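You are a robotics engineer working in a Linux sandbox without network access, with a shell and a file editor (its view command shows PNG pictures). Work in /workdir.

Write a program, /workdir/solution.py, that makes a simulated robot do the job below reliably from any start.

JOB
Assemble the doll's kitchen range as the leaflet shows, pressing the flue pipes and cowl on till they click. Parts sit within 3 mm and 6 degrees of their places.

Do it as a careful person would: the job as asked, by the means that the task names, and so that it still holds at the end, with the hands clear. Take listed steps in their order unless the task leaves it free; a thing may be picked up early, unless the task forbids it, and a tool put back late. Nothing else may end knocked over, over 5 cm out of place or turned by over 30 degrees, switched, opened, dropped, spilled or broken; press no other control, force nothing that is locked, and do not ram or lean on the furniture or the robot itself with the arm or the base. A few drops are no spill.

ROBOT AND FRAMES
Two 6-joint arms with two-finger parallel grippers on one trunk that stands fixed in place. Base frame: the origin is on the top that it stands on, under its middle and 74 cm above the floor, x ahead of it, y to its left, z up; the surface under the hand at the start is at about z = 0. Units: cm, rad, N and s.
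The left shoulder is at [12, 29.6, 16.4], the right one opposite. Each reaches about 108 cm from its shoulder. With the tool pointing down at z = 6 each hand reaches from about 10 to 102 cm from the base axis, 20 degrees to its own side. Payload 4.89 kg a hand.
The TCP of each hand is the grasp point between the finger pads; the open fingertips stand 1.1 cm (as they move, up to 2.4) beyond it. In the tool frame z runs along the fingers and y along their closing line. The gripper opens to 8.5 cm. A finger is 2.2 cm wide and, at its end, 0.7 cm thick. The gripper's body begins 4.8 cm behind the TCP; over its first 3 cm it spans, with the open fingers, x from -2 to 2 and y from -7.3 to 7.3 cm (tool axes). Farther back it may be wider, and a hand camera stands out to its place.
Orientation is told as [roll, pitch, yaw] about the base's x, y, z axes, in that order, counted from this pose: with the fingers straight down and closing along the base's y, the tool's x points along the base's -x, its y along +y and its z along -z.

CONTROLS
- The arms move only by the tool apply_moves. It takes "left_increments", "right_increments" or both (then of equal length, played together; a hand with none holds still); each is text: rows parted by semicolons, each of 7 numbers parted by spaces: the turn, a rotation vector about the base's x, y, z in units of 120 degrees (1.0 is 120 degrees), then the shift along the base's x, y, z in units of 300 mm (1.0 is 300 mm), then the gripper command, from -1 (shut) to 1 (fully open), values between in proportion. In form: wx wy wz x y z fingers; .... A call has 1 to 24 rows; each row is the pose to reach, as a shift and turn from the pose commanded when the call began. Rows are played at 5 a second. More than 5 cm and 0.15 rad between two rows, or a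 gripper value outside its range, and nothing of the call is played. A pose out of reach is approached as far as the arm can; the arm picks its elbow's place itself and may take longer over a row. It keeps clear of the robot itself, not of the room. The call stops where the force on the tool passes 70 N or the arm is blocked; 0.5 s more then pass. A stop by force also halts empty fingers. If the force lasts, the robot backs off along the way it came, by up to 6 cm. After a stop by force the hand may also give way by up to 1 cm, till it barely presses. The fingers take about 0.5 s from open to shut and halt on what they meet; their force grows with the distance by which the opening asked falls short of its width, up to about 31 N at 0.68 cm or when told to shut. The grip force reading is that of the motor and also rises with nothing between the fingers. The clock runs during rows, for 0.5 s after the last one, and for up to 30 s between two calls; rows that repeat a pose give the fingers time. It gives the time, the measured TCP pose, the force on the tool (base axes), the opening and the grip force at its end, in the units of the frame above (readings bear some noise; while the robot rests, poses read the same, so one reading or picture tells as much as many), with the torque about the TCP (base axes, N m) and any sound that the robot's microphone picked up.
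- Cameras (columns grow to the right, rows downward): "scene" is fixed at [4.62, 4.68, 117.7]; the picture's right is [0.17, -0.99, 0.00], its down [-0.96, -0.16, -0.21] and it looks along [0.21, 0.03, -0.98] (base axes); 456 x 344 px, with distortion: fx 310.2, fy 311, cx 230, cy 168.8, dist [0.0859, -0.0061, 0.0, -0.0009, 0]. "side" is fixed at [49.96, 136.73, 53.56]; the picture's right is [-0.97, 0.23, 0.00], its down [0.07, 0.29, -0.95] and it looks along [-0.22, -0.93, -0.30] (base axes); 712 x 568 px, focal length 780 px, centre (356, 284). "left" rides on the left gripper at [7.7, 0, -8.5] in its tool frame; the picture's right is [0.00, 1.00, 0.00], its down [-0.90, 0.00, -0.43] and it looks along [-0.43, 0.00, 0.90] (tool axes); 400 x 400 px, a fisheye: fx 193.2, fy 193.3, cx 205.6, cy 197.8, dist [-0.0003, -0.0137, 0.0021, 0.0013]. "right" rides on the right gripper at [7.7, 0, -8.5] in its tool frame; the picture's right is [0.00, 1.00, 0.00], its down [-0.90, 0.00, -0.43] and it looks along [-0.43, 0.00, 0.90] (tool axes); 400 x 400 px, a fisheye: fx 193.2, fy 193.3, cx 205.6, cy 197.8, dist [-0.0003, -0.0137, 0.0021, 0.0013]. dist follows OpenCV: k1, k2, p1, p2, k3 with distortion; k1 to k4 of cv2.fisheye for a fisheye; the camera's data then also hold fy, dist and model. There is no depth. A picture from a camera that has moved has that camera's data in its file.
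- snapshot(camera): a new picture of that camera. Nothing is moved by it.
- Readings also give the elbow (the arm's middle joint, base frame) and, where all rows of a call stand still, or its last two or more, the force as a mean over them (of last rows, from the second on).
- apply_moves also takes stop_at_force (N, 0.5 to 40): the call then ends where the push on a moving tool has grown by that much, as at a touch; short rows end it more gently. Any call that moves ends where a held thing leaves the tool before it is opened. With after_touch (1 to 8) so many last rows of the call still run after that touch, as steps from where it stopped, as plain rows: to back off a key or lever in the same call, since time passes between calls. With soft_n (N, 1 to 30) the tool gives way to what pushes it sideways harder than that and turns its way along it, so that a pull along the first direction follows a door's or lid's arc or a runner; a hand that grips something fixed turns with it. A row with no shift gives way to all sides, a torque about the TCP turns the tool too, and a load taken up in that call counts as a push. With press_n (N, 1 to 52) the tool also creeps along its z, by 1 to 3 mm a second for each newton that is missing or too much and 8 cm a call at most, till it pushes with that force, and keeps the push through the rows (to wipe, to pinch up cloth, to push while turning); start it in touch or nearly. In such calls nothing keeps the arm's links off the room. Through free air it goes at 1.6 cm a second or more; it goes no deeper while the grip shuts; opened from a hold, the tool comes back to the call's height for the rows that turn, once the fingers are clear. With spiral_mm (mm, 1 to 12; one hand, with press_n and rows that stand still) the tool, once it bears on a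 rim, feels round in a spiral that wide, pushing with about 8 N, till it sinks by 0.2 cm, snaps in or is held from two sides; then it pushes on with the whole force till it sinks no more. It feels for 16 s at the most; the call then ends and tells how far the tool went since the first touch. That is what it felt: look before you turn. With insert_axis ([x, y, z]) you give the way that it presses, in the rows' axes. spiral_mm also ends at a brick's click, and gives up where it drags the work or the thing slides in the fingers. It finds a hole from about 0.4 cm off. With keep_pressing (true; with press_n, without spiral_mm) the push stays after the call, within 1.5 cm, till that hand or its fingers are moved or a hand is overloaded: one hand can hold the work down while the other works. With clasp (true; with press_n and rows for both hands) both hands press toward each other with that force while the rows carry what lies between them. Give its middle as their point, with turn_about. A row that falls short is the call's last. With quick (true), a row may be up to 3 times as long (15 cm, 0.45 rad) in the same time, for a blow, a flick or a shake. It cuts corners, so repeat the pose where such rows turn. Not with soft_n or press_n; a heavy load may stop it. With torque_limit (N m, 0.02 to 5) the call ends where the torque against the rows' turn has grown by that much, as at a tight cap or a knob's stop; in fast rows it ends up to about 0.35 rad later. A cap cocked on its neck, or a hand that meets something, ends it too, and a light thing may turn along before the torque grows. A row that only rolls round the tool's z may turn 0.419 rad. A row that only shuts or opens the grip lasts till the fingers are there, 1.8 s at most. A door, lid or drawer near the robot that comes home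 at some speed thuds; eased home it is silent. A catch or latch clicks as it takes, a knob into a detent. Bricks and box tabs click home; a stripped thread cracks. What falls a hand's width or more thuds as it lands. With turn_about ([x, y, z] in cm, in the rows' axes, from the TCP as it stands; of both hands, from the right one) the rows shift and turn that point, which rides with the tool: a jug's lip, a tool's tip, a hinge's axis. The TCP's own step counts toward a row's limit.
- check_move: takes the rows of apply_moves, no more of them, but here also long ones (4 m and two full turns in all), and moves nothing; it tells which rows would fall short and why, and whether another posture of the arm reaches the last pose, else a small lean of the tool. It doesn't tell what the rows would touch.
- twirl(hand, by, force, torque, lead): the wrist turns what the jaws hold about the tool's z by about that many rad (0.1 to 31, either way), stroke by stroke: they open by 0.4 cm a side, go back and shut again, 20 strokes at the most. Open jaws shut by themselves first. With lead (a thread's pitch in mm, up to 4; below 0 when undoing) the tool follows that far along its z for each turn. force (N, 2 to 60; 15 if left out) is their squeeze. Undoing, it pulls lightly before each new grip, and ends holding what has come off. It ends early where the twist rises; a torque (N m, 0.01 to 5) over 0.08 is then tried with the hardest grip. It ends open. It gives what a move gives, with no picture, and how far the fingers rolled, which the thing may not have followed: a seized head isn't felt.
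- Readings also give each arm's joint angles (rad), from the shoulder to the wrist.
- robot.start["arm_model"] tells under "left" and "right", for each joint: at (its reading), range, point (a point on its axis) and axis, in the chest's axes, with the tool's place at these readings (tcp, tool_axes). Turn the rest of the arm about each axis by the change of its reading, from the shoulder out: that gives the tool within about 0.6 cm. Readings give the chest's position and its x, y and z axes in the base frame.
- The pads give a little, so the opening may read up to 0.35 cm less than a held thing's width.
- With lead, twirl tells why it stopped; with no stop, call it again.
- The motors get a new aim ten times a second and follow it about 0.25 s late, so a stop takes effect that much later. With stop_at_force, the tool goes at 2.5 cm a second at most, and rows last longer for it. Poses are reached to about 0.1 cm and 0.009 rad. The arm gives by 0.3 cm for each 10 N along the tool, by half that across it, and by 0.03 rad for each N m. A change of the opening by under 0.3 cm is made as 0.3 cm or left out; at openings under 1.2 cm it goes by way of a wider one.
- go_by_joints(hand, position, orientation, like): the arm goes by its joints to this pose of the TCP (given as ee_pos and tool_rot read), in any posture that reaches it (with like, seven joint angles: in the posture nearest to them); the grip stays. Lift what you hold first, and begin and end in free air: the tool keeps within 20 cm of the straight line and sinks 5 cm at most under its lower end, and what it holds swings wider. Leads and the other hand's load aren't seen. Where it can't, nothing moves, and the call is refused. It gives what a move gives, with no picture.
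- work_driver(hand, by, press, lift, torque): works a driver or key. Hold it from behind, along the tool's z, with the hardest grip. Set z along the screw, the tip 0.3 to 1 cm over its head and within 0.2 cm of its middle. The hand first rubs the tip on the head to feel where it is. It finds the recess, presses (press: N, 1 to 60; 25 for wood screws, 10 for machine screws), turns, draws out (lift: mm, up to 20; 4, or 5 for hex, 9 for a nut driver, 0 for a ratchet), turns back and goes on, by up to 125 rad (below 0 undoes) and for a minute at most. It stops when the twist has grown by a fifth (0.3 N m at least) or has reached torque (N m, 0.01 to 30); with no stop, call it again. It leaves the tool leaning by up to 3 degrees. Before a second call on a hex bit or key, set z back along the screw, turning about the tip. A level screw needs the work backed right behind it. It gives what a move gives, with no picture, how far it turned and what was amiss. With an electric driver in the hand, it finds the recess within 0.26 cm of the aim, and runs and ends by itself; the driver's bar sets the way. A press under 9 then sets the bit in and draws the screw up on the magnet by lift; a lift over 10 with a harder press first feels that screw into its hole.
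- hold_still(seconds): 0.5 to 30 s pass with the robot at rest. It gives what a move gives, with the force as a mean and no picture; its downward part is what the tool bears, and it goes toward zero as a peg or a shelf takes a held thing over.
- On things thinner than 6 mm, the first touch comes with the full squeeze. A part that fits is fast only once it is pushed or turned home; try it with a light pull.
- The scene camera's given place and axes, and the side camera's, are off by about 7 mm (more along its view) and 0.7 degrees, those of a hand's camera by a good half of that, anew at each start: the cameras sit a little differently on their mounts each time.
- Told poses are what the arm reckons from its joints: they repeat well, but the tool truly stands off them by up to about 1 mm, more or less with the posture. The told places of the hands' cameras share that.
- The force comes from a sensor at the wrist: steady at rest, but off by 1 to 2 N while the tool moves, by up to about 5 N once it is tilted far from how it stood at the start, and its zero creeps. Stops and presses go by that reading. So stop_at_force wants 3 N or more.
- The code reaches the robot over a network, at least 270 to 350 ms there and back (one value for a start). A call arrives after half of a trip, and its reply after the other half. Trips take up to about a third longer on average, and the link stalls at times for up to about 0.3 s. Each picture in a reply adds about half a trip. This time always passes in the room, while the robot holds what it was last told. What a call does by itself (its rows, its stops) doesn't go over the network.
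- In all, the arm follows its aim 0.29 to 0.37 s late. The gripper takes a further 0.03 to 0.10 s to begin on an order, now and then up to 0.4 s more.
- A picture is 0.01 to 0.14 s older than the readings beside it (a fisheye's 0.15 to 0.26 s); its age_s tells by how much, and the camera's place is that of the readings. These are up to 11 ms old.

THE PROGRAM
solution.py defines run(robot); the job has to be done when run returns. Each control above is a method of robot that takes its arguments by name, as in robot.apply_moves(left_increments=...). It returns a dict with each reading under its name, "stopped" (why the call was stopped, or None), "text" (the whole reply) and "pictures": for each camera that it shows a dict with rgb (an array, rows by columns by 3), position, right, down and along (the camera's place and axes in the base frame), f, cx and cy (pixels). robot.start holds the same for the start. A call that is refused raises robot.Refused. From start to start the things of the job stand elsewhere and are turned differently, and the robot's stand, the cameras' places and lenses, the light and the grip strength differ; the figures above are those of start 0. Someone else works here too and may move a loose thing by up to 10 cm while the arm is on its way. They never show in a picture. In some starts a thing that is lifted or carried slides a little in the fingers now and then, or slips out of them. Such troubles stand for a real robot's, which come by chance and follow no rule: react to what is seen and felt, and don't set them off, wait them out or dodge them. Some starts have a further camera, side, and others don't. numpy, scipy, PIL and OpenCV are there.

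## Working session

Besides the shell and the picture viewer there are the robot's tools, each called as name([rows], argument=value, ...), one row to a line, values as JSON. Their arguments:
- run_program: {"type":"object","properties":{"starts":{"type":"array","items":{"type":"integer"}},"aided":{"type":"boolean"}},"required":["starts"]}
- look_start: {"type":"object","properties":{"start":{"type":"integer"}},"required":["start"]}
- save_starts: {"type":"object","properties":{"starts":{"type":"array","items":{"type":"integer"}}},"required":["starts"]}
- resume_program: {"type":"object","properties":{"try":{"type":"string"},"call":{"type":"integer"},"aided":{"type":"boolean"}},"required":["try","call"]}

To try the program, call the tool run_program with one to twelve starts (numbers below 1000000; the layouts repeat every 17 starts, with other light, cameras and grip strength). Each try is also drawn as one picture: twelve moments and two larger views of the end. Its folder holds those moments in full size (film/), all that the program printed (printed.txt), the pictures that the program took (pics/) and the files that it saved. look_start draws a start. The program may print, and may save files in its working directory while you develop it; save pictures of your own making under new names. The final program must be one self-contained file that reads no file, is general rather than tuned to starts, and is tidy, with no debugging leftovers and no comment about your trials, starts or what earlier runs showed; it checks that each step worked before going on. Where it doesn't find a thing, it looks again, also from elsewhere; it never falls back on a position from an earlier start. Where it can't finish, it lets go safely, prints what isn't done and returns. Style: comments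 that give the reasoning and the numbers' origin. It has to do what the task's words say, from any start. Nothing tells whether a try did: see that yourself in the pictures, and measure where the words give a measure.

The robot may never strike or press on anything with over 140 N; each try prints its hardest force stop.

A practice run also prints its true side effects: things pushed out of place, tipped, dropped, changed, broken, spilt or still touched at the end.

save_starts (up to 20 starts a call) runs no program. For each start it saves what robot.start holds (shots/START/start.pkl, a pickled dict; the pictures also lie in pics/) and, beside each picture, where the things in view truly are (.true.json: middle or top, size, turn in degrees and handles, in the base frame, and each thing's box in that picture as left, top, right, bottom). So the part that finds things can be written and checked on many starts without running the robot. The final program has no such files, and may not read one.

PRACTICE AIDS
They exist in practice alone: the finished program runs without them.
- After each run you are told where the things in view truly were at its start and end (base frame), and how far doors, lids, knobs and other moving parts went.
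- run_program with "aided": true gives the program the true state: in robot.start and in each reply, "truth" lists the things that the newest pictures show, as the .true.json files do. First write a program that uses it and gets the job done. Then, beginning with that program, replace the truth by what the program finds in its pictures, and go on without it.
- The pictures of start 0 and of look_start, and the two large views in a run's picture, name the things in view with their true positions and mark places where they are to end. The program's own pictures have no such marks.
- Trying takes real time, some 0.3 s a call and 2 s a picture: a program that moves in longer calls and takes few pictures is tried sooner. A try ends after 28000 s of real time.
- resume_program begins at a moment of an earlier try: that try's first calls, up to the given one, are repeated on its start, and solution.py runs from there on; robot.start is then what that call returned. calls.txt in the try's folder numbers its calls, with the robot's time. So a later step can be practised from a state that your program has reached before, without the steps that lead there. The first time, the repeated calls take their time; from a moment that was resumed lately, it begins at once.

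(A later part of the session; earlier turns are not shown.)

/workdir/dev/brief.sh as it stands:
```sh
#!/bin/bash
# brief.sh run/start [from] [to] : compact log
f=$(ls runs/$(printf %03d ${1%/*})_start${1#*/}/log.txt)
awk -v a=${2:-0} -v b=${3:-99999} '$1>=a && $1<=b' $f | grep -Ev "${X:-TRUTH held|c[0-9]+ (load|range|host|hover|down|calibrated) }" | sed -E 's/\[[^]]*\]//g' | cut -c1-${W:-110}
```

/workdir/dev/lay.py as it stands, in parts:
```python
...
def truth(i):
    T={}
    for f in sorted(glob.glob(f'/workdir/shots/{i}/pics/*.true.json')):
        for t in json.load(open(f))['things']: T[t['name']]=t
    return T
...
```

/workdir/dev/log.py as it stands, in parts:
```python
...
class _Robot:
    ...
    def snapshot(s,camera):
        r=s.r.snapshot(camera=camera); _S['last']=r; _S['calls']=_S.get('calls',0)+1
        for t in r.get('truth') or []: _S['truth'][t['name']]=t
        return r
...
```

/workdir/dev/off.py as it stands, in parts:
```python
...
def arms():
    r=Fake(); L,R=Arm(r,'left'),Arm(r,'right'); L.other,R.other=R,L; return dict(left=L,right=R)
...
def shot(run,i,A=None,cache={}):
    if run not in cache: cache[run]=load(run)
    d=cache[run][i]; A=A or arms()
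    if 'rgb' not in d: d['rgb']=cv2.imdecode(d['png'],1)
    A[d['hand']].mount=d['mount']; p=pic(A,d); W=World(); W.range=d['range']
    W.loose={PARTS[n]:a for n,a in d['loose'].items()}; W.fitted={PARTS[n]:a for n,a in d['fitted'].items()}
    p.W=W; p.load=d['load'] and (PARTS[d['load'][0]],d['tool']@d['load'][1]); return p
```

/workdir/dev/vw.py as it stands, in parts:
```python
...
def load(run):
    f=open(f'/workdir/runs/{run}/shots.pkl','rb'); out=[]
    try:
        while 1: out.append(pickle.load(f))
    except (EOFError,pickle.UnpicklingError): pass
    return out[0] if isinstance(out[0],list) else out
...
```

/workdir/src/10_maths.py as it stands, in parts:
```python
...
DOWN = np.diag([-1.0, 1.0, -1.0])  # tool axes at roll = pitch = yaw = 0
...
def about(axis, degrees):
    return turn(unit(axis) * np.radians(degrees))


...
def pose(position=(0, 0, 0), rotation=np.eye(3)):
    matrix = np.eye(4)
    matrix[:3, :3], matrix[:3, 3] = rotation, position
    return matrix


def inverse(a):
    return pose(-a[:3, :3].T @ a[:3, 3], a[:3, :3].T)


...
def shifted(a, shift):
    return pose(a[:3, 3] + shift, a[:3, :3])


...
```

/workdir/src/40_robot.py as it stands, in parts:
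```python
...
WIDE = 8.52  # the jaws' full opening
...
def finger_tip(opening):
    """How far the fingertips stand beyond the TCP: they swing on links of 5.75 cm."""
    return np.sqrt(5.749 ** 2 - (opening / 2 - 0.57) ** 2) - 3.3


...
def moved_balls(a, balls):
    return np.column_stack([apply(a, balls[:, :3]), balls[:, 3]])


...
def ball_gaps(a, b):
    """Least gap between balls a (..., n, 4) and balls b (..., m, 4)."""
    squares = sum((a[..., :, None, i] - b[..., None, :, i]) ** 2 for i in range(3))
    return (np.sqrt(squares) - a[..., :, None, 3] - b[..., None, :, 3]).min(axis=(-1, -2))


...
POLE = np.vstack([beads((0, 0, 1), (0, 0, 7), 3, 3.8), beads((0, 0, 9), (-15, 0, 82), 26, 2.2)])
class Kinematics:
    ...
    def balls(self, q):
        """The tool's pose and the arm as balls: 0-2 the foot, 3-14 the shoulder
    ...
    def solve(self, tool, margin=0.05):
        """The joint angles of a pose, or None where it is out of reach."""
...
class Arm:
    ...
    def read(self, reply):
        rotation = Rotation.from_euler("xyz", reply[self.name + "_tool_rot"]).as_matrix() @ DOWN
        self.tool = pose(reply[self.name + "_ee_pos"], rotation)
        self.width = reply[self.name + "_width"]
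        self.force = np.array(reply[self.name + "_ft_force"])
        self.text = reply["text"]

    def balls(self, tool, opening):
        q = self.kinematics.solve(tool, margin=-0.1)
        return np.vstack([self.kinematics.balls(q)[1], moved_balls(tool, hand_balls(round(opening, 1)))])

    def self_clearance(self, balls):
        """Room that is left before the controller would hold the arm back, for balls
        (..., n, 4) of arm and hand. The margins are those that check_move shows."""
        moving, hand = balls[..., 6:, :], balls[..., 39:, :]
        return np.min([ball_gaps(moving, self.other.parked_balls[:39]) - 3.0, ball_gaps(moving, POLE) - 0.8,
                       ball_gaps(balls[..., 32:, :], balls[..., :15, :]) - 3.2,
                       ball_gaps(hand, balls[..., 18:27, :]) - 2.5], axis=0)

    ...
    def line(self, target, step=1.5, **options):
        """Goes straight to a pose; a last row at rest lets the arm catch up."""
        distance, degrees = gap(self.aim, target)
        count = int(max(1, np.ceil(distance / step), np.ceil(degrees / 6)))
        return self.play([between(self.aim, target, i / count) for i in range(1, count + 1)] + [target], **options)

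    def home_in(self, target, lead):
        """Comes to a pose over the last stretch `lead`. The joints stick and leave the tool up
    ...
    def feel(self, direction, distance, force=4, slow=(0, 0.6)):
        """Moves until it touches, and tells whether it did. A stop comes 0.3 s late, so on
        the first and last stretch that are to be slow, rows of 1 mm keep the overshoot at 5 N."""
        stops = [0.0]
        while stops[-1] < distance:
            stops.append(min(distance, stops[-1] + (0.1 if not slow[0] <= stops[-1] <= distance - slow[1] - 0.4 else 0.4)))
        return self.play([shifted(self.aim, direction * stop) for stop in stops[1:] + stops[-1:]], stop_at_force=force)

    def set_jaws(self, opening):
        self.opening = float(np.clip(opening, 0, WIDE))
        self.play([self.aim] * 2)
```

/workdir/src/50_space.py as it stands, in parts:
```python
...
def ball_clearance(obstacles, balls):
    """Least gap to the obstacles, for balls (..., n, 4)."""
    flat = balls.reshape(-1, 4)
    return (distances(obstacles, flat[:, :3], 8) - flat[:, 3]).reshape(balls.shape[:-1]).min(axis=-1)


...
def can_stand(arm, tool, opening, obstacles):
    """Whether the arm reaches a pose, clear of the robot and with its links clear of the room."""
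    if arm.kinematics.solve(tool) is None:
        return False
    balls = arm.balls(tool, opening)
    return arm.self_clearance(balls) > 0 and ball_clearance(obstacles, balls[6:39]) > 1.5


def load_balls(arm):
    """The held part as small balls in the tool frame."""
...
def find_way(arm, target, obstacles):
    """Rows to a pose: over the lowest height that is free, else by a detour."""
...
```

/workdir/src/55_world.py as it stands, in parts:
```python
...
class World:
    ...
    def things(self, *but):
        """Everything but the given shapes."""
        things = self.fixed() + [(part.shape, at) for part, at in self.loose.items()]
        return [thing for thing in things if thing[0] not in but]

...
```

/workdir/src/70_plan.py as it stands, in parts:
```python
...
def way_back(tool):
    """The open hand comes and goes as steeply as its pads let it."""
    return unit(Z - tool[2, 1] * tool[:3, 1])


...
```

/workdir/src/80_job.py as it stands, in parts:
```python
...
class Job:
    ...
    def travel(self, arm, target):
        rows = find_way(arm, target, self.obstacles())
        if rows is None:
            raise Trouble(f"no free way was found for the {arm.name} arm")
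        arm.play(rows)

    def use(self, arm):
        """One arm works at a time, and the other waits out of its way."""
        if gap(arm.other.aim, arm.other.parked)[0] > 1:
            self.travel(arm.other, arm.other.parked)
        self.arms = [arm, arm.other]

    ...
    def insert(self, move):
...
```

```bash
cd /workdir; for a in "51 1700 1760" "51 1880 1945" "51 1550 1630" "52 1200 1235" "64 1605 1720" "60 1885 1990"; do set -- $a; echo "== $a"; awk -v a=$2 -v b=$3 '$1>=a && $1<=b' runs/012_start$1/log.txt | grep probe | sed -E 's/ c[0-9]+ probe//' | cut -c1-150 | awk '{ if ($6<0.9 || NR==1 || NR==3) print }'; done
```

```text
== 51 1700 1760
1719 p166 (0.00 0.00) True 0.96 [-0.11 -0.06 0.03|0.1 -0.1 0.2] [-0.03 0.03 0.96|0.1 -0.1 0.2] (1.00 0.70 0.60) 2.25
1729 p167 (-0.20 0.00) True 0.73 [-0.02 -0.00 0.01|-0.2 -0.1 -0.3] [-0.04 -0.03 0.73|-0.3 -0.0 -0.3] (0.10 0.40 -1.20) 2.25
1740 p168 (0.20 0.00) True 0.98 [0.01 0.01 0.01|-0.4 -0.1 -0.3] [0.00 -0.00 0.98|-0.4 -0.1 -0.3] (1.00 0.70 -0.40) 2.25
== 51 1880 1945
1893 p183 (0.00 0.00) True 0.95 [0.00 -0.01 0.04|0.5 0.1 -0.0] [0.00 0.02 0.95|0.4 0.2 -0.0] (0.60 0.80 -0.30) 2.25
1904 p184 (-0.20 0.00) True 0.80 [-0.05 0.01 -0.02|0.3 -0.3 0.0] [-0.03 0.00 0.80|0.3 -0.3 0.0] (0.70 1.70 -0.40) 2.25
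1914 p185 (0.20 0.00) True 1.00 [-0.04 0.02 -0.03|-0.1 -0.0 -0.0] [-0.04 0.02 1.00|-0.1 -0.0 -0.0] (1.10 0.50 -0.10) 2.25
== 51 1550 1630
1570 p154 (0.00 0.00) True 0.93 [-0.01 0.02 0.03|-0.0 0.0 -0.1] [0.02 0.02 0.93|-0.1 0.1 -0.1] (1.10 1.00 -1.50) 1.60
1580 p155 (-0.20 0.00) True 0.81 [-0.03 -0.04 0.01|0.2 -0.2 0.2] [-0.02 -0.00 0.81|0.2 -0.2 0.1] (0.40 0.90 -1.90) 1.60
1590 p156 (0.20 0.00) True 1.02 [0.02 -0.01 0.01|0.1 0.1 0.2] [0.04 -0.01 1.02|0.1 0.1 0.2] (0.00 0.90 -1.00) 1.60
== 52 1200 1235
1213 p127 (0.00 0.00) True 0.92 [-0.04 -0.01 0.00|-0.2 -0.1 0.1] [0.02 0.02 0.92|-0.2 -0.1 0.1] (1.60 1.00 0.90) 1.56
1224 p128 (-0.20 0.00) True 0.75 [0.06 0.07 0.04|-0.1 -0.0 0.3] [0.03 0.05 0.75|-0.1 -0.0 0.3] (2.20 0.50 0.20) 1.56
1233 p129 (0.20 0.00) True 1.00 [-0.02 0.01 -0.03|-0.1 -0.1 -0.3] [0.00 0.05 1.00|-0.1 0.0 -0.3] (1.90 0.30 1.60) 1.56
== 64 1605 1720
1621 p153 (0.00 0.00) True 1.00 [0.03 -0.03 0.01|-0.3 0.0 -0.2] [0.01 0.01 1.00|-0.3 0.0 -0.2] (-1.10 0.10 0.80) 2.28
1632 p154 (-0.20 0.00) True 0.87 [0.05 0.02 -0.00|-0.3 -0.3 -0.2] [0.02 0.01 0.87|-0.2 -0.3 -0.2] (-1.70 1.60 0.60) 2.28
1642 p155 (0.20 0.00) True 1.01 [0.02 -0.02 -0.01|-0.3 0.0 -0.3] [0.03 -0.02 1.01|-0.3 0.0 -0.3] (-0.30 0.60 1.60) 2.28
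1715 p162 (-0.39 0.00) True 0.25 [0.10 0.05 0.01|-0.0 -0.1 -0.0] [0.10 0.04 0.25|-0.0 -0.1 -0.0] (-0.40 0.00 1.60) 2.24
== 60 1885 1990
1906 p229 (0.00 0.00) True 0.84 [-0.07 -0.04 -0.04|-0.2 0.2 0.1] [-0.08 -0.02 0.84|-0.2 0.2 0.1] (-0.90 -1.40 -0.30) 1.60
1916 p230 (-0.20 0.00) True 0.88 [-0.04 -0.01 0.02|-0.1 -0.2 0.1] [0.01 0.04 0.88|-0.1 -0.2 0.1] (-0.60 -1.20 -0.50) 1.60
1926 p231 (0.20 0.00) True 0.97 [0.06 -0.07 -0.02|0.2 0.2 0.1] [0.08 -0.05 0.97|0.2 0.2 0.1] (-1.20 -1.00 -0.40) 1.60
```

```bash
cd /workdir; tail -qn1 runs/012_start*/log.txt; cat > /tmp/fw.py <<'EOF'
exec(open('dev/off.py').read())
run,i=sys.argv[1],int(sys.argv[2])
r=[d[14:] for d in glob.glob('/workdir/runs/012_start%s'%run)][0]
A=arms(); p=shot(r,i,A); W=p.W; arm=p.arm; arm.aim=arm.tool; part=p.load[0]; arm.load=(part,p.d['load'][1])
print(part.name,arm.name,arm.tool[:3,3],arm.kinematics.solve(arm.tool))
ob=W.things()
for spin in part.turns[::max(1,len(part.turns)//8)]:
    t=shifted(W.range@pose(part.seat)@spin@inverse(arm.load[1]),2.1*Z)
    q=arm.kinematics.solve(t)
    if q is None: print('no ik'); continue
    b=np.vstack([arm.balls(t,arm.width),moved_balls(t,load_balls(arm))])
    print('q',q,'stand',can_stand(arm,t,WIDE,ob),'clear',ball_clearance(ob,b[6:]).round(2),'self',arm.self_clearance(b[:-len(load_balls(arm))]).round(2),'way',find_way(arm,t,ob) is not None)
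    for h in (3,6,10,14):
        u=shifted(t,h*Z); q=arm.kinematics.solve(u)
        if q is None: print('   no ik',h); continue
        b=np.vstack([arm.balls(u,arm.width),moved_balls(u,load_balls(arm))]); print('   up',h,ball_clearance(ob,b[6:]).round(2),arm.self_clearance(b[:-len(load_balls(arm))]).round(2))
EOF
grep -n "no free way" runs/012_start*/log.txt | cut -c1-70 | awk -F: '{print $1,$3}' | sed 's/runs.012_start//; s/.log.txt//' | awk '{a[$1]=a[$1]" "$3} END{for(k in a) print k,a[k]}'; ./py /tmp/fw.py 52 166
```

```text
2692 p261 c1436 end; cpu 209.42
2871 p289 c1500 end; cpu 285.42
1680 p161 c860 end; cpu 177.25
 221 p31 c93 end; cpu 77.87
2309 p268 c973 end; cpu 554.06
1143 p131 c538 end; cpu 298.43
2604 p299 c1265 end; cpu 419.16
1138 p106 c512 end; cpu 307.04
2913 p285 c1486 end; cpu 340.28
2191 p201 c1002 end; cpu 313.66
2651 p287 c1266 end; cpu 440.67
2259 p213 c1075 end; cpu 710.57
51  p194 p199 p204 p209 p214 p219 p224 p229 p233 p237 p241 p245 p249 p253 p257 p261 Trouble(f"no  Trouble(f"no 
52  p166 p171 p177 p183 p188 p193 p198 p204 p208 p212 p216 p220 p224 p228 p232 p236 p241 p246 p251 p262 p270 p274 p278 p284
54  p38 Trouble(f"no 
58  p226 p231 p236 p241 p250 p251 p253 p264 p268 Trouble(f"no  Trouble(f"no 
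59  p131
60  p251 p256 p261 p266 p271 p276 p281 p286 p290 p294 p298 Trouble(f"no 
62  p169 p174 p179 p184 p189 p194 p199 p205 p209 p213 p217 p221 p225 p229 p233 p237 p242 p247 p252 p257 p262 p273
64  p168 p174 p180 p201 Trouble(f"no  Trouble(f"no 
66  p205 p210 p222 p226 p230 p234 p243 p247 p258 p262 p266 p270 p274 p278 p282 p286
67  p26 p30 p118 p124 p130 p136 p142 p147 p152 p157 p161 p175 p180 p185 p190 p195 Trouble(f"no 
pot right [ 24.57 -23.82   8.21] [ 0.316 -0.281  2.484  1.943  1.649 -0.274]
q [0.776 0.106 1.953 1.863 1.378 0.757] stand True clear -0.32 self 12.94 way True
   up 3 -0.13 12.83
   up 6 0.05 12.71
   up 10 2.09 12.53
   up 14 2.1 12.33
q [ 1.008  0.024  2.142  2.311  1.792 -2.149] stand True clear 0.3 self 10.78 way False
   up 3 -0.03 10.75
   up 6 0.01 10.71
   up 10 2.06 10.62
   up 14 2.1 10.5
```

```bash
cd /workdir; W=120 dev/brief.sh 12/54 270 400 | head -24; echo; W=120 dev/brief.sh 12/67 200 330 | head -20; echo; W=120 dev/brief.sh 12/59 1125 1150|head;  W=120 dev/brief.sh 12/55 170 230|head -12
```

```text
 284 p37 c119 shut 3.19 3.20 (-0.10 -1.00 1.50)
 286 p38 c121 trouble no free way was found for the right arm
 295 p39 c125 set down True 
 309 p40 c131 inspect coal 0.63 (0.14 1.30)
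 309 p40 c131 move coal right False (0 0 0.80) 1.30 46.02 45.03
 336 p41 c140 shut 3.16 3.20 (-0.10 -1.10 0.50)
 350 p43 c146 set down True 
 362 p44 c152 inspect coal 0.63 (0.09 0.29)
 362 p44 c152 move coal right True (0 0 0.80) 1.00 0.26 25.00
 379 p45 c161 shut 3.16 3.20 (-0.20 0.10 0.30)
 396 p47 c170 probe (0.00 0.00) False -0.07   (0.20 -0.20 -0.80) 3.16

 204 p31 c89 set down True 
 216 p32 c95 inspect grate 0.70 (0.06 2.09)
 216 p32 c95 move grate right False (-1.95 0 1.00) 1.00 15.17 15.06
 239 p33 c104 shut 0.00 0.30 (-0.20 -0.10 0.00)
 239 p33 c104 trouble the grate was not gripped
 249 p34 c109 inspect grate 0.15 (3.95 14.30)
 256 p36 c113 search near grate True
 262 p37 c115 inspect grate 0.73 (0.08 1.43)
 262 p37 c115 move grate right True (-1.95 0 1.00) 0.60 0.91 0.00
 282 p38 c125 shut 0.29 0.30 (0.10 0.10 0.00)
 306 p40 c135 probe (0.00 0.00) True -0.03   (0.40 0.40 0.10) 0.29
 320 p42 c143    TRUTH seat (-0.04 0.15 0.05) yaw -180.00 tilt 0
 320 p42 c143 check grate 0.58  0.52 
 324 p43 c145 inspect loaf tin 0.60 (0.04 1.18)
 324 p43 c145 move loaf tin right True (0 0 1.15) 1.30 0.27 20.00

1125 p130 c533 STOP stopped in row 3 (left hand): the held thing left the tool; the commanded pose is now the measured o
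1125 p130 c533 trouble stopped in row 3 (left hand): the held thing left the tool; the commanded pose is now the measure
1131 p131 c535 inspect brass pipe 0.74 (0.13 0.62)
1131 p131 c535 move brass pipe right False (0 0 1.86) 0.37 0.09 0.30
1131 p131 c535 trouble no free way was found for the left arm
1143 p131 c538 Traceback (most recent call last):
1143 p131 c538 end; cpu 298.43
 182 p29 c80    TRUTH seat (-0.05 0.12 0.04) yaw -90.00 tilt 0
 182 p29 c80 check grate 0.70  0.65 
 187 p30 c82 inspect loaf tin 0.56 (0.18 7.48)
 187 p30 c82 move loaf tin right False (0 0 0.90) 2.30 46.17 44.99
 218 p31 c91 shut 4.12 4.14 (-1.40 -3.60 2.40)
 219 p31 c92 SHORT (right hand out of reach, approached as far as the arm can: row 1 (row 1: the arm would meet the robo
 219 p31 c92 trouble the right arm fell short
 221 p31 c93 SHORT (right hand out of reach, approached as far as the arm can: row 1 (row 1: the arm would meet the robo
 221 p31 c93 Traceback (most recent call last):
 221 p31 c93 end; cpu 77.87
```

```bash
cd /workdir; grep -h SHORT runs/01[12]_start*/log.txt | cut -c1-330 | head; cat > /tmp/c.py <<'EOF'
exec(open('dev/off.py').read())
A=arms(); p=shot('012_start55'[0:0]+[d[14:] for d in glob.glob('/workdir/runs/012_start55')][0],31,A); arm=p.arm
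print(arm.tool, arm.kinematics.solve(arm.tool))
for dz in (0,-2,-4):
    t=shifted(arm.tool,dz*way_back(arm.tool)); b=arm.balls(t,4.1); moving,hand=b[6:],b[39:]
    print(dz,ball_gaps(moving,arm.other.parked_balls[:39]),ball_gaps(moving,arm.other.parked_balls[:3]),ball_gaps(moving,POLE),ball_gaps(b[32:],b[:15]),ball_gaps(hand,b[18:27]))
    g=np.linalg.norm(b[6:,None,:3]-POLE[None,:,:3],axis=2)-b[6:,None,3]-POLE[None,:,3]; print(np.unravel_index(g.argmin(),g.shape))
EOF
./py /tmp/c.py
```

```text
 219 p31 c92 SHORT (right hand out of reach, approached as far as the arm can: row 1 (row 1: the arm would meet the robot's body; short by 0.5 cm and 0.0 rad))
 221 p31 c93 SHORT (right hand out of reach, approached as far as the arm can: row 1 (row 1: the arm would meet the robot's body; short by 2.5 cm and 0.0 rad))
2604 p299 c1265 SHORT (right hand out of reach, approached as far as the arm can: row 2 (row 2: the arm would meet the robot's body; short by 0.8 cm and 0.0 rad))
[[-0.603  0.476 -0.64  19.56 ]
 [ 0.344  0.879  0.33  43.55 ]
 [ 0.72  -0.021 -0.694  7.67 ]
 [ 0.     0.     0.     1.   ]] [1.05  0.988 0.973 1.914 0.767 1.535]
0 3.9415651110254126 3.9415651110254126 8.99602453438812 28.362037979858425 18.197461651940134
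(np.int64(11), np.int64(12))
-2 3.66650823507434 3.66650823507434 8.953969011171555 28.374456225415596 18.214925878341464
(np.int64(11), np.int64(12))
-4 3.3715779052842896 3.3715779052842896 8.954378479811666 28.387423348012835 18.229505577195013
(np.int64(11), np.int64(12))
```

```bash
cd /workdir; W=150 X=zzz dev/brief.sh 12/60 2560 2610|tail -12; cat > /tmp/c.py <<'EOF'
exec(open('dev/off.py').read())
A=arms(); p=shot([d[14:] for d in glob.glob('/workdir/runs/012_start60')][0],299,A); arm=p.arm
print(arm.tool, arm.kinematics.solve(arm.tool), p.d['load'] and p.d['load'][0])
for dz in (0,-2,-4):
    t=shifted(arm.tool,dz*way_back(arm.tool)); b=arm.balls(t,4.1); moving,hand=b[6:],b[39:]
    print(dz,ball_gaps(moving,arm.other.parked_balls[:39]),ball_gaps(moving,arm.other.parked_balls[:3]),ball_gaps(moving,POLE),ball_gaps(b[32:],b[:15]),ball_gaps(hand,b[18:27]))
EOF
./py /tmp/c.py; tail -3 runs/012_start60/calls.txt | cut -c1-300; ./py - <<'EOF'
from lay import truth
import numpy as np
for i in range(17):
    t=truth(i); o=[]
    for n,v in t.items():
        c=np.array(v.get('centre') or v.get('top'))
        if c[2]>4 or 'range' in n or 'board' in n or 'leaflet' in n: continue
        d=[np.hypot(*(c[:2]-p)) for p in ((6,42),(6,-42),(0,0))]
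        if min(d[0],d[1],d[2]+2)<17: o.append('%s(%.0f,%.0f)d%.0f'%(n[:12],c[0],c[1],min(d)))
    print(i,' '.join(o))
EOF
```

```text
2578 p296 c1251 move cover right True (0 0 1.65) 0.30 14.36 15.00
2582 p297 c1253 hover 0.68 0.59 
2594 p297 c1259 down False  (-0.20 -0.50 -0.50)
2596 p297 c1260 shut 1.20 1.20 (-0.20 -0.40 -0.30)
2598 p298 c1262    TRUTH held (0.07 0.10 0.09) tool (0.09 -0.02 -0.12) tilt 1 1
2598 p298 c1262 load 0.38  0.71  SLID
2598 p298 c1262 trouble no free way was found for the right arm
2602 p299 c1264    TRUTH held (0.20 0.12 0.11) tool (0.23 0.05 -0.09) tilt 19 0
2602 p299 c1264 load 0.69  0.69  
2604 p299 c1265 SHORT (right hand out of reach, approached as far as the arm can: row 2 (row 2: the arm would meet the robot's body; short by 0.8 cm a
2604 p299 c1265 Traceback (most recent call last):
2604 p299 c1265 end; cpu 419.16
[[  0.71    0.703   0.046  21.65 ]
 [  0.7    -0.712   0.056 -23.79 ]
 [  0.072  -0.007  -0.997   8.25 ]
 [  0.      0.      0.      1.   ]] [ 0.214 -0.705  2.724  2.076  1.526  2.578] cover
0 54.88623793311793 54.88623793311793 21.086639021490658 5.348175651429842 14.806096276153422
-2 54.91378067329559 54.91378067329559 21.087567604204335 3.6228233709452633 14.871442216790864
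-4 54.82506771030761 54.82506771030761 21.088504991386245 1.9504757115489157 14.9121029854049
1263 2602.9 s apply_moves
1264 2603.3 s snapshot
1265 2604.8 s apply_moves
0 glowing coal(22,38)d17 loaf tin(3,27)d15 stew pot lid(10,11)d15
1 glowing coal(18,31)d17 hotplate cov(9,8)d12 stew pot lid(16,-31)d15
2 hotplate cov(11,-4)d12 stew pot(4,-27)d15
3 glowing coal(22,48)d17 stew pot(20,-33)d16
4 loaf tin(19,44)d13
5 fire grate(10,8)d13 stew pot lid(5,-10)d11
6 fire grate(23,42)d17 loaf tin(2,30)d13 hotplate cov(3,-14)d15
7 fire grate(16,32)d14 hotplate cov(8,1)d8 stew pot lid(19,-32)d16
8 hotplate cov(7,-13)d15
9 fire grate(20,37)d15 loaf tin(9,-0)d9 stew pot lid(15,-28)d16
10 loaf tin(20,36)d15 stew pot lid(12,-6)d14
11 glowing coal(17,32)d14 hotplate cov(20,-33)d17
12 fire grate(20,34)d16
13 glowing coal(11,2)d11
14 glowing coal(11,0)d11
15 hotplate cov(10,-0)d10 stew pot(10,-7)d13 stew pot lid(20,-40)d14
16 fire grate(8,6)d10 loaf tin(10,27)d15 hotplate cov(20,-33)d16
```

```bash
cd /workdir; cat dev/build.sh; cat dev/lay.py | head -30; ./py - <<'EOF'
from lay import truth
for i in (0,4,8,12):
    t=truth(i)
    for n in t:
        if any(k in n for k in('coal','tin','kettle')): print(i,n,{k:v for k,v in t[n].items() if k not in('name','box')})
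EOF
ls dev/loose; cat dev/prb.py | head -30
```

```text
#!/bin/sh
# usage: build.sh [extra files]: concatenates src/*.py (+ extras) into solution.py
cd /workdir; cat src/*.py "$@" > solution.py; python3 -m py_compile solution.py
import json,numpy as np,cv2,glob
def truth(i):
    T={}
    for f in sorted(glob.glob(f'/workdir/shots/{i}/pics/*.true.json')):
        for t in json.load(open(f))['things']: T[t['name']]=t
    return T
SH={'fire grate':'grate','glowing coal heap':'coal','loaf tin':'tin','ash pan':'pan','fire door panel':'fdoor','oven door panel':'odoor','hob plate':'hob','hotplate cover':'cover','stew pot':'pot','stew pot lid':'lid','tiny kettle':'kettle','long flue pipe':'long','brass flue pipe':'brass','flue cowl':'cowl'}
if __name__=='__main__':
    for n,s in []:
        print(s)
        print('  '+' | '.join('%d:%.0f,%.0f%s'%(i,t[n]['centre'][0],t[n]['centre'][1],(' t%d'%t[n]['tilt'] if t[n]['tilt']>2 and s not in('long','brass') else '')) if n in t else '%d:?'%i for i in range(17) for t in [truth(i)]))

    ims=[]
    for i in range(17):
        im=np.full((200,330,3),255,np.uint8); s=3.
        def P(x,y): return (int(165-y*s),int(175-x*s))
        T=truth(i); yb=T['oven door panel']['centre'][1]-25
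        cv2.rectangle(im,P(17.5,yb-39),P(49.5,yb+39),(180,200,220),-1); cv2.rectangle(im,P(19,yb-9),P(29.5,yb+9),(60,100,60),-1)
        for c,r in(((6,42),7.5),((6,-42),7.5),((0,0),5.5)): cv2.circle(im,P(*c),int(r*s),(120,120,120),-1)
        for n,k in SH.items():
            if n in T:
                t=T[n]; sz=t['size'][:2] if t['tilt']<60 else [t['size'][0],t['size'][2]]
                b=cv2.boxPoints(((t['centre'][0],t['centre'][1]),sz,t['yaw'])); cv2.fillPoly(im,[np.array([P(*p) for p in b])],(0,0,220))
                cv2.putText(im,k[:3],P(t['centre'][0]+2,t['centre'][1]+3),0,.33,(0,0,0),1,cv2.LINE_AA)
        cv2.putText(im,str(i),(5,15),0,.5,(0,0,0),1); ims.append(im[...,::-1])
    from vw import sheet; sheet(ims,4,'/tmp/a.png')
0 glowing coal heap {'centre': [22.4, 37.9, 1.8], 'size': [3.2, 3.2, 1.7], 'yaw': -165.0, 'tilt': 0, 'foot_top_z': [0.9, 2.6]}
0 loaf tin {'centre': [2.7, 26.9, 1.1], 'size': [4.1, 2.3, 2.1], 'yaw': 163.0, 'tilt': 0, 'foot_top_z': [0.0, 2.1]}
0 tiny kettle {'centre': [43.6, 5.9, 3.0], 'size': [4.0, 3.2, 4.2], 'yaw': -128.0, 'tilt': 0, 'foot_top_z': [0.9, 5.1]}
4 glowing coal heap {'centre': [7.3, 24.0, 0.9], 'size': [3.2, 3.2, 1.7], 'yaw': -34.0, 'tilt': 0, 'foot_top_z': [0.0, 1.7]}
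4 loaf tin {'centre': [18.8, 43.9, 2.0], 'size': [4.1, 2.3, 2.1], 'yaw': 61.0, 'tilt': 0, 'foot_top_z': [0.9, 3.0]}
4 tiny kettle {'centre': [47.0, -6.9, 3.0], 'size': [4.0, 3.2, 4.2], 'yaw': 84.0, 'tilt': 0, 'foot_top_z': [0.9, 5.1]}
8 glowing coal heap {'centre': [18.1, 25.9, 1.8], 'size': [3.2, 3.2, 1.7], 'yaw': 179.0, 'tilt': 0, 'foot_top_z': [0.9, 2.6]}
8 loaf tin {'centre': [27.2, 22.6, 2.0], 'size': [4.1, 2.3, 2.1], 'yaw': -55.0, 'tilt': 0, 'foot_top_z': [0.9, 3.0]}
8 tiny kettle {'centre': [29.6, -32.7, 3.0], 'size': [4.0, 3.2, 4.2], 'yaw': 8.0, 'tilt': 0, 'foot_top_z': [0.9, 5.1]}
12 glowing coal heap {'centre': [25.4, 23.3, 1.8], 'size': [3.2, 3.2, 1.7], 'yaw': 151.0, 'tilt': 0, 'foot_top_z': [0.9, 2.6]}
12 loaf tin {'centre': [19.1, 24.9, 2.0], 'size': [4.1, 2.3, 2.1], 'yaw': -4.0, 'tilt': 0, 'foot_top_z': [0.9, 3.0]}
12 tiny kettle {'centre': [36.9, -2.7, 3.0], 'size': [4.0, 3.2, 4.2], 'yaw': 87.0, 'tilt': 0, 'foot_top_z': [0.9, 5.1]}
loose18.pkl
loose2.pkl
loose20.pkl
loose22.pkl
loose23.pkl
loose25.pkl
loose27.pkl
loose29.pkl
loose30.pkl
loose31.pkl
loose34.pkl
loose38.pkl
loose45.pkl
loose49.pkl
loose7.pkl
loose9.pkl
import pickle,re,collections
for f in('src/10_maths.py','src/20_shapes.py','dev/kin0.py','dev/mv0.py'): exec(open('/workdir/'+f).read())
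st=pickle.load(open('/workdir/shots/0/start.pkl','rb')); K={h:Kinematics(h,st) for h in('left','right')}
D=[];cnt=collections.Counter()
for h,qo,g,probes,t in pickle.load(open('/workdir/runs/006_start0/probes.pkl','rb')):
    m=re.search(r'\(row (\d+): (.*?); short by ([\d.]+) cm and ([\d.]+)',t)
    if not m: cnt[t[:60]]+=1; continue
    r=int(m[1]); p=[p for p in probes if p[0]==r]
    cnt[m[2],bool(p)]+=1
    if not p: continue
    _,A,B=p[0]; T=between(B,A,float(m[3])/12); q=K[h].solve(T,-.1)
    if q is not None: D.append(dict(h=h,qo=qo,g=g,T=T,q=q,why=m[2],w=float(m[4]),A=A,B=B))
if __name__=='__main__':
    print(cnt); np.set_printoptions(suppress=True,precision=1,linewidth=200)
    an=sum([[n]*k for n,k in(('base',3),('sh',3),('upper',9),('elbow',3),('fore',10),('w1',4),('w2',3),('w3',4))],[])
    G=collections.defaultdict(list)
    for d in D:
        hb=hand_balls(4.25*(d['g']+1)); hn=['pad']*21+['link']*34; hn=hn*2+['body']*3+['box']*2+['cam','arm']
        h=d['h']; o='left' if h=='right' else 'right'
        T,A=arm_balls(K[h],d['q']); H=np.column_stack([apply(T,hb[:,:3]),hb[:,3]]); To,O=arm_balls(K[o],d['qo'])
        M=np.vstack([A,H]); mn=an+hn
        O=np.vstack([O,POLE,A]); on=['o_'+n for n in an]+['foot']*3+['mast']*20+['s_'+n for n in an]
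        E=np.linalg.norm(M[:,None,:3]-O[None,:,:3],axis=2)-M[:,None,3]-O[None,:,3]
        k=len(an)+23; E[:6]=99; E[:32,k:]=99; E[32:39,k+15:]=99; E[39:,k+27:]=99
        if 'other' in d['why']: E[:,len(an):]=99
        else: E[:,:len(an)]=99
        i,j=np.unravel_index(E.argmin(),E.shape); G[d['why'][-12:],on[j],mn[i],d['g']].append(E[i,j])
    for k in sorted(G): print(k,np.sort(G[k]))
```

```bash
cd /workdir; cat > dev/e5.py <<'EOF'

import os,sys
sys.path.insert(0,'/workdir/dev')
def note(*a): pass
def trace(*a): pass
def run(robot):
    from lay import truth
    n=int(os.getcwd().split('start')[1]); T=truth(n%17); j=Job(robot); W=j.world
    W.range=pose([25.2,T['oven door panel']['centre'][1]-25,.9]); L,R=j.arms
    def down(p,tip,w,roll): return pose([p[0],p[1],tip+finger_tip(w)],about(Z,roll)@DOWN)
    def goto(arm,t): j.use(arm); j.travel(arm,t)
    def pinch(arm,p,z0,h,w,roll,lift=False):
        t=down(p,z0+h,w,roll); arm.opening=w+1.6; arm.line(shifted(t,2*Z)); arm.home_in(shifted(t,1*Z),-.6*Z); touched=arm.feel(-Z,1,5); f=arm.force; z=arm.tool[2,3]
        arm.set_jaws(0); print('h',h,'roll',roll,'touched',touched,'tip %.2f'%(arm.tool[2,3]-finger_tip(arm.width)-z0),'width',arm.width,'dF',(arm.force-f).round(1))
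        if lift:
            try:
                arm.line(shifted(arm.aim,2*Z),.5); print('  lifted',arm.width); robot.snapshot(camera=arm.name); arm.feel(-Z,2,3)
            except Trouble as e: print('  ',e)
        arm.set_jaws(w+1.6); arm.line(shifted(arm.aim,2*Z))
    if n in(0,8):
        p=T['glowing coal heap']['centre']; goto(L,down(p,9,3.2,0)); pinch(L,p,.9,.3,3.2,0); pinch(L,p,.9,.3,3.2,80)
        for h,roll in ((.8,0),(.9,0),(1.0,0),(1.0,40),(1.15,40),(1.3,40),(1.45,0)): pinch(L,p,.9,h,2.2,roll,h==1.0)
    if n==12:
        t=T['tiny kettle']; p=t['centre']; goto(R,down(p,10,1,t['yaw']-90))
        for h,roll in ((3.6,0),(3.3,0),(2.9,0)): pinch(R,p,.9,h,.4,t['yaw']-90+roll+90,h==3.3)
        p=T['hotplate cover']['centre']; z0=T['hotplate cover']['foot_top_z'][0]; print(T['hotplate cover']); A=L if p[1]>0 else R; goto(A,down(p,9,3.1,0)); pinch(A,p,z0,.15,3.1,0,True)
        p=T['stew pot lid']['centre']; z0=T['stew pot lid']['foot_top_z'][0]; print(T['stew pot lid']); A=L if p[1]>0 else R; goto(A,down(p,9,3.1,0)); pinch(A,p,z0,.15,3.1,0,True)
    if n==4:
        t=np.array([[-0.603,0.476,-0.64,19.56],[0.344,0.879,0.33,43.55],[0.72,-0.021,-0.694,7.67],[0,0,0,1]]); u,_,v=np.linalg.svd(t[:3,:3]); t[:3,:3]=u@v
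        goto(R,t); back=way_back(t); R.opening=5.14; R.line(t); R.feel(-back,4.0,5)
        def checks(g):
            for d in ((0,0,4),(2,0,4),(4,0,4),(0,-4,4),(0,4,4),(-2,0,4),(-4,0,1),(0,0,12)):
                print(d,robot.check_move(right_increments='0 0 0 %f %f %f %f'%(*np.array(d)/30,g))['text'][:150])
        print(R.tool[:3,3]); checks(2*5.14/WIDE-1); print('shut, empty'); checks(-1); R.set_jaws(0); print('held',R.width); checks(-1)
        try: R.line(shifted(R.aim,4*Z),.8)
        except Trouble as e: print(e)
        print(R.text); checks(-1)
EOF
dev/build.sh dev/e5.py
```

```text
(no output)
```

run_program(starts=[0,8,12,4], aided=true)

```text
start 0: the program crashed; ended at 9 s after 2 calls; force stops 0; side effects: none; picture: runs/013_start0/film.png
truly, at the start (base frame, cm): fire grate middle [18.4, 20.5, 1.6], turned 178.0 degrees; glowing coal heap middle [22.4, 37.9, 1.8], turned -165.0 degrees; loaf tin middle [2.7, 26.9, 1.1], turned 163.0 degrees; ash pan middle [28.0, 25.9, 1.8], turned 50.0 degrees; fire door panel middle [38.3, 39.8, 1.3], turned -114.0 degrees; oven door panel middle [37.0, 32.0, 3.7], turned -90.0 degrees; hob plate middle [39.1, 19.5, 1.9], turned -90.0 degrees; hotplate cover middle [10.4, -16.1, 1.1], turned 139.0 degrees; stew pot middle [23.2, -30.3, 2.2], turned 165.0 degrees; stew pot lid middle [9.9, 10.8, 1.0], turned -76.0 degrees; tiny kettle middle [43.6, 5.9, 3.0], turned -128.0 degrees; long flue pipe middle [38.9, -2.9, 1.7], turned -162.0 degrees; brass flue pipe middle [34.7, -16.2, 1.7], turned -116.0 degrees; flue cowl middle [41.4, -13.8, 2.0], turned -12.0 degrees; range leaflet middle [61.4, 2.4, 13.3], turned -90.0 degrees; beige project board middle [33.5, 7.0, 1.1], turned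 -90.0 degrees
truly, at the end (base frame, cm): fire grate middle [18.4, 20.5, 1.6], turned 178.0 degrees; glowing coal heap middle [22.4, 37.9, 1.8], turned -165.0 degrees; ash pan middle [28.0, 25.9, 1.8], turned 50.0 degrees; fire door panel middle [38.3, 39.8, 1.3], turned -114.0 degrees; oven door panel middle [37.0, 32.0, 3.7], turned -90.0 degrees; hob plate middle [39.1, 19.5, 1.9], turned -90.0 degrees; hotplate cover middle [10.4, -16.1, 1.1], turned 139.0 degrees; stew pot middle [23.2, -30.3, 2.2], turned 165.0 degrees; stew pot lid middle [9.9, 10.8, 1.0], turned -76.0 degrees; tiny kettle middle [43.6, 5.9, 3.0], turned -128.0 degrees; long flue pipe middle [38.9, -2.9, 1.7], turned -162.0 degrees; brass flue pipe middle [34.7, -16.2, 1.7], turned -116.0 degrees; flue cowl middle [41.4, -13.8, 2.0], turned -12.0 degrees; range body middle [24.2, 7.0, 5.1], turned -90.0 degrees; beige project board middle [33.5, 7.0, 1.1], turned -90.0 degrees
Traceback (most recent call last):
  File "solution.py", line 1914, in run
    p=T['glowing coal heap']['centre']; goto(L,down(p,9,3.2,0)); pinch(L,p,.9,.3,3.2,0); pinch(L,p,.9,.3,3.2,80)
                                        ~~~~^^^^^^^^^^^^^^^^^^^
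  File "solution.py", line 1904, in goto
    def goto(arm,t): j.use(arm); j.travel(arm,t)
                                 ~~~~~~~~^^^^^^^
  File "solution.py", line 1547, in travel
    arm.play(rows)
    ~~~~~~~~^^^^^^
  File "solution.py", line 646, in play
    raise Trouble(stopped or f"the {self.name} arm fell short")
<run_path>.Trouble: the left arm fell short

start 8: the program crashed; ended at 6 s after 2 calls; force stops 0; side effects: none; picture: runs/013_start8/film.png
truly, at the start (base frame, cm): fire grate middle [16.2, 20.1, 1.3], turned 128.0 degrees; glowing coal heap middle [18.1, 25.9, 1.8], turned 179.0 degrees; loaf tin middle [27.2, 22.6, 2.0], turned -55.0 degrees; ash pan middle [28.5, 4.1, 1.8], turned 115.0 degrees; fire door panel middle [32.6, 15.7, 1.3], turned 121.0 degrees; oven door panel middle [37.0, 12.0, 3.7], turned -90.0 degrees; hob plate middle [40.2, -6.7, 1.9], turned 93.0 degrees; hotplate cover middle [7.0, -13.2, 1.1], turned 131.0 degrees; stew pot middle [20.0, -31.9, 2.2], turned -46.0 degrees; stew pot lid middle [13.0, -19.3, 1.0], turned -15.0 degrees; tiny kettle middle [29.6, -32.7, 3.0], turned 8.0 degrees; long flue pipe middle [38.0, -26.8, 1.7], turned 132.0 degrees; brass flue pipe middle [38.2, -47.5, 1.7], turned 114.0 degrees; flue cowl middle [46.4, -17.5, 2.0], turned 113.0 degrees; range leaflet middle [60.4, -16.8, 13.3], turned -92.0 degrees; beige project board middle [33.5, -13.0, 1.1], turned -90.0 degrees
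truly, at the end (base frame, cm): fire grate middle [16.2, 20.1, 1.3], turned 128.0 degrees; glowing coal heap middle [18.1, 25.9, 1.8], turned 179.0 degrees; loaf tin middle [27.2, 22.6, 2.0], turned -55.0 degrees; ash pan middle [28.5, 4.1, 1.8], turned 115.0 degrees; fire door panel middle [32.6, 15.7, 1.3], turned 121.0 degrees; oven door panel middle [37.0, 12.0, 3.7], turned -90.0 degrees; hob plate middle [40.2, -6.7, 1.9], turned 93.0 degrees; hotplate cover middle [7.0, -13.2, 1.1], turned 131.0 degrees; stew pot middle [20.0, -31.9, 2.2], turned -46.0 degrees; stew pot lid middle [13.0, -19.3, 1.0], turned -15.0 degrees; tiny kettle middle [29.6, -32.7, 3.0], turned 8.0 degrees; long flue pipe middle [38.0, -26.8, 1.7], turned 132.0 degrees; brass flue pipe middle [38.2, -47.5, 1.7], turned 114.0 degrees; flue cowl middle [46.4, -17.5, 2.0], turned 113.0 degrees; range body middle [24.3, -13.0, 5.1], turned -90.0 degrees; beige project board middle [33.5, -13.0, 1.1], turned -90.0 degrees
Traceback (most recent call last):
  File "solution.py", line 1914, in run
    p=T['glowing coal heap']['centre']; goto(L,down(p,9,3.2,0)); pinch(L,p,.9,.3,3.2,0); pinch(L,p,.9,.3,3.2,80)
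                                        ~~~~^^^^^^^^^^^^^^^^^^^
  File "solution.py", line 1904, in goto
    def goto(arm,t): j.use(arm); j.travel(arm,t)
                                 ~~~~~~~~^^^^^^^
  File "solution.py", line 1547, in travel
    arm.play(rows)
    ~~~~~~~~^^^^^^
  File "solution.py", line 646, in play
    raise Trouble(stopped or f"the {self.name} arm fell short")
<run_path>.Trouble: the left arm fell short

start 12: the program crashed; ended at 94 s after 48 calls; force stops 0; side effects: none; picture: runs/013_start12/film.png
truly, at the start (base frame, cm): fire grate middle [19.9, 33.8, 1.6], turned -123.0 degrees; glowing coal heap middle [25.4, 23.3, 1.8], turned 151.0 degrees; loaf tin middle [19.1, 24.9, 2.0], turned -4.0 degrees; ash pan middle [30.1, 12.0, 1.8], turned -90.0 degrees; fire door panel middle [41.7, 24.5, 1.3], turned -115.0 degrees; oven door panel middle [37.0, 22.0, 3.7], turned -90.0 degrees; hob plate middle [39.1, 9.5, 1.9], turned -90.0 degrees; hotplate cover middle [13.9, -7.1, 1.1], turned 97.0 degrees; stew pot middle [12.7, -16.3, 1.3], turned -41.0 degrees; stew pot lid middle [21.2, -27.1, 1.9], turned -25.0 degrees; tiny kettle middle [36.9, -2.7, 3.0], turned 87.0 degrees; long flue pipe middle [31.8, -10.0, 1.7], turned 149.0 degrees; brass flue pipe middle [27.4, -29.1, 1.7], turned 100.0 degrees; flue cowl middle [39.9, -14.4, 2.0], turned 138.0 degrees; range leaflet middle [61.4, -4.3, 13.3], turned -90.0 degrees; beige project board middle [33.5, -3.0, 1.1], turned -90.0 degrees
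truly, at the end (base frame, cm): fire grate middle [19.9, 33.8, 1.6], turned -123.0 degrees; glowing coal heap middle [25.4, 23.3, 1.8], turned 150.0 degrees; loaf tin middle [19.1, 24.9, 2.0], turned -4.0 degrees; ash pan middle [30.1, 12.0, 1.8], turned -90.0 degrees; fire door panel middle [41.7, 24.5, 1.3], turned -115.0 degrees; oven door panel middle [37.0, 22.0, 3.7], turned -90.0 degrees; hob plate middle [39.1, 9.5, 1.9], turned -90.0 degrees; hotplate cover middle [13.9, -7.1, 1.1], turned 97.0 degrees; stew pot middle [12.7, -16.3, 1.3], turned -41.0 degrees; stew pot lid middle [21.2, -27.1, 1.9], turned -25.0 degrees; tiny kettle middle [38.2, -10.6, 3.0], turned 87.0 degrees; long flue pipe middle [31.8, -10.0, 1.7], turned 149.0 degrees; brass flue pipe middle [27.4, -29.1, 1.7], turned 100.0 degrees; flue cowl middle [39.9, -14.4, 2.0], turned 138.0 degrees; range body middle [24.3, -3.0, 5.1], turned -90.0 degrees; beige project board middle [33.5, -3.0, 1.1], turned -90.0 degrees
h 3.6 roll 87.0 touched False tip 3.65 width 0.0 dF [ 0.3 -0.2  0. ]
h 3.3 roll 87.0 touched False tip 3.32 width 0.0 dF [-0.1 -0.2 -0.6]
  lifted 0.0
h 2.9 roll 87.0 touched False tip 2.88 width 0.0 dF [-0.2  0.  -0.3]
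{'name': 'hotplate cover', 'centre': [13.9, -7.1, 1.1], 'size': [3.1, 3.1, 2.2], 'yaw': 97.0, 'tilt': 0, 'foot_top_z': [0.0, 2.2]}
h 0.15 roll 0 touched False tip 0.20 width 3.08 dF [ 0.  -0.2  0.3]
  lifted 3.08
{'name': 'stew pot lid', 'centre': [21.2, -27.1, 1.9], 'size': [3.1, 3.1, 2.0], 'yaw': -25.0, 'tilt': 0, 'foot_top_z': [0.9, 3.0], 'box': [329, 184, 345, 197]}
Traceback (most recent call last):
  File "solution.py", line 1920, in run
    p=T['stew pot lid']['centre']; z0=T['stew pot lid']['foot_top_z'][0]; print(T['stew pot lid']); A=L if p[1]>0 else R; goto(A,down(p,9,3.1,0)); pinch(A,p,z0,.15,3.1,0,True)
                                                                                                                                                   ~~~~~^^^^^^^^^^^^^^^^^^^^^^^
  File "solution.py", line 1906, in pinch
    t=down(p,z0+h,w,roll); arm.opening=w+1.6; arm.line(shifted(t,2*Z)); arm.home_in(shifted(t,1*Z),-.6*Z); touched=arm.feel(-Z,1,5); f=arm.force; z=arm.tool[2,3]
                                              ~~~~~~~~^^^^^^^^^^^^^^^^
  File "solution.py", line 653, in line
    return self.play([between(self.aim, target, i / count) for i in range(1, count + 1)] + [target], **options)
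           ~~~~~~~~~^^^^^^^^^^^^^^^^^^^^^^^^^^^^^^^^^^^^^^^^^^^^^^^^^^^^^^^^^^^^^^^^^^^^^^^^^^^^^^^^^^^^^^^^^^^
  File "solution.py", line 646, in play
    raise Trouble(stopped or f"the {self.name} arm fell short")
<run_path>.Trouble: the right arm fell short

start 4: the program ran to its end; ended at 36 s after 39 calls; force stops 0; side effects: range tin is still touched; picture: runs/013_start4/film.png
truly, at the start (base frame, cm): fire grate middle [12.8, 8.5, 0.7], turned 136.0 degrees; glowing coal heap middle [7.3, 24.0, 0.9], turned -34.0 degrees; loaf tin middle [18.8, 43.9, 2.0], turned 61.0 degrees; ash pan middle [37.2, -5.2, 1.8], turned -101.0 degrees; fire door panel middle [42.0, 36.7, 1.3], turned -18.0 degrees; oven door panel middle [37.0, 32.0, 3.7], turned -90.0 degrees; hob plate middle [45.6, 10.4, 1.9], turned 92.0 degrees; hotplate cover middle [21.6, -33.2, 1.5], turned -21.0 degrees; stew pot middle [22.5, -6.1, 2.2], turned 8.0 degrees; stew pot lid middle [4.7, -21.1, 1.0], turned -165.0 degrees; tiny kettle middle [47.0, -6.9, 3.0], turned 84.0 degrees; long flue pipe middle [39.1, 6.9, 1.7], turned 160.0 degrees; brass flue pipe middle [39.3, -20.8, 1.7], turned -116.0 degrees; flue cowl middle [28.7, -14.3, 2.0], turned 175.0 degrees; range leaflet middle [60.7, 6.9, 13.3], turned -91.0 degrees; beige project board middle [33.5, 7.0, 1.1], turned -90.0 degrees
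truly, at the end (base frame, cm): fire grate middle [12.8, 8.5, 0.7], turned 136.0 degrees; glowing coal heap middle [7.3, 24.0, 0.9], turned -34.0 degrees; loaf tin middle [18.8, 43.9, 2.0], turned 61.0 degrees; ash pan middle [37.2, -5.2, 1.8], turned -101.0 degrees; fire door panel middle [42.0, 36.7, 1.3], turned -18.0 degrees; oven door panel middle [37.0, 32.0, 3.7], turned -90.0 degrees; hob plate middle [45.6, 10.4, 1.9], turned 92.0 degrees; hotplate cover middle [21.6, -33.2, 1.5], turned -21.0 degrees; stew pot middle [22.5, -6.1, 2.2], turned 8.0 degrees; stew pot lid middle [4.7, -21.1, 1.0], turned -165.0 degrees; tiny kettle middle [47.0, -6.9, 3.0], turned 84.0 degrees; long flue pipe middle [39.1, 6.9, 1.7], turned 160.0 degrees; brass flue pipe middle [39.3, -20.8, 1.7], turned -116.0 degrees; flue cowl middle [28.7, -14.3, 2.0], turned 175.0 degrees; range body middle [24.3, 7.0, 5.1], turned -90.0 degrees; beige project board middle [33.5, 7.0, 1.1], turned -90.0 degrees
obot's body; short by 5.5 cm and 0.0 rad; no clear posture reaches the last pose fr
(-2, 0, 4) right hand would fall short: row 1 (row 1: the arm would meet the robot's body; short by 4.5 cm and 0.0 rad; no clear posture reaches the last pose fr
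(-4, 0, 1) right hand would fall short: row 1 (row 1: the arm would meet the robot's body; short by 4.0 cm and 0.0 rad; no clear posture reaches the last pose fr
(0, 0, 12) right hand would fall short: row 1 (row 1: the arm would meet the robot's body; short by 11.9 cm and 0.0 rad; another posture of the arm reaches the l
the right arm fell short
time: 32.8
left_ee_pos: [-21.54, 74.2, 40.53]
left_tool_rot: [-0.001, -0.006, 2.6]
left_ft_force: [0.4, 0.3, 0.0]
left_torque: [-0.04, 0.05, 0.0]
left_width: 8.51
left_grip_force: 0.1
left_joint angles: [-2.601, -0.202, 0.0, 1.602, 1.405, 1.569, 0.0]
left_elbow: [13.7, 38.19, 58.0]
right_ee_pos: [19.56, 43.46, 3.72]
right_tool_rot: [-0.028, 0.804, -0.515]
right_ft_force: [0.6, -1.7, 1.8]
right_torque: [0.13, -0.11, -0.12]
right_width: 4.12
right_grip_force: 37.8
right_joint angles: [1.049, 1.031, 0.0, 0.995, 1.977, 0.766, 1.531]
right_elbow: [23.61, -10.0, 38.22]
right hand out of reach, approached as far as the arm can: row 1 (row 1: the arm would meet the robot's body; short by 0.7 cm and 0.0 rad)
right joints allow a turn about the tool's z of: [0.0, -1.396]
chest position: [-0.0, 0.0, 16.38]
chest axes: [[1.0, 0.0, 0.0], [0.0, 1.0, 0.0], [0.0, 0.0, 1.0]]
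(0, 0, 4) right hand would fall short: row 1 (row 1: the arm would meet the robot's body; short by 4.0 cm and 0.0 rad; no clear posture reaches the last pose fr
(2, 0, 4) every row is in reach
(4, 0, 4) every row is in reach
(0, -4, 4) right hand would fall short: row 1 (row 1: the arm would meet the robot's body; short by 5.5 cm and 0.0 rad; another posture of the arm reaches the la
(0, 4, 4) right hand would fall short: row 1 (row 1: the arm would meet the robot's body; short by 5.7 cm and 0.0 rad; no clear posture reaches the last pose fr
(-2, 0, 4) right hand would fall short: row 1 (row 1: the arm would meet the robot's body; short by 4.5 cm and 0.0 rad; no clear posture reaches the last pose fr
(-4, 0, 1) right hand would fall short: row 1 (row 1: the arm would meet the robot's body; short by 4.1 cm and 0.0 rad; no clear posture reaches the last pose fr
(0, 0, 12) right hand would fall short: row 1 (row 1: the arm would meet the robot's body; short by 12.0 cm and 0.0 rad; another posture of the arm reaches the l
```

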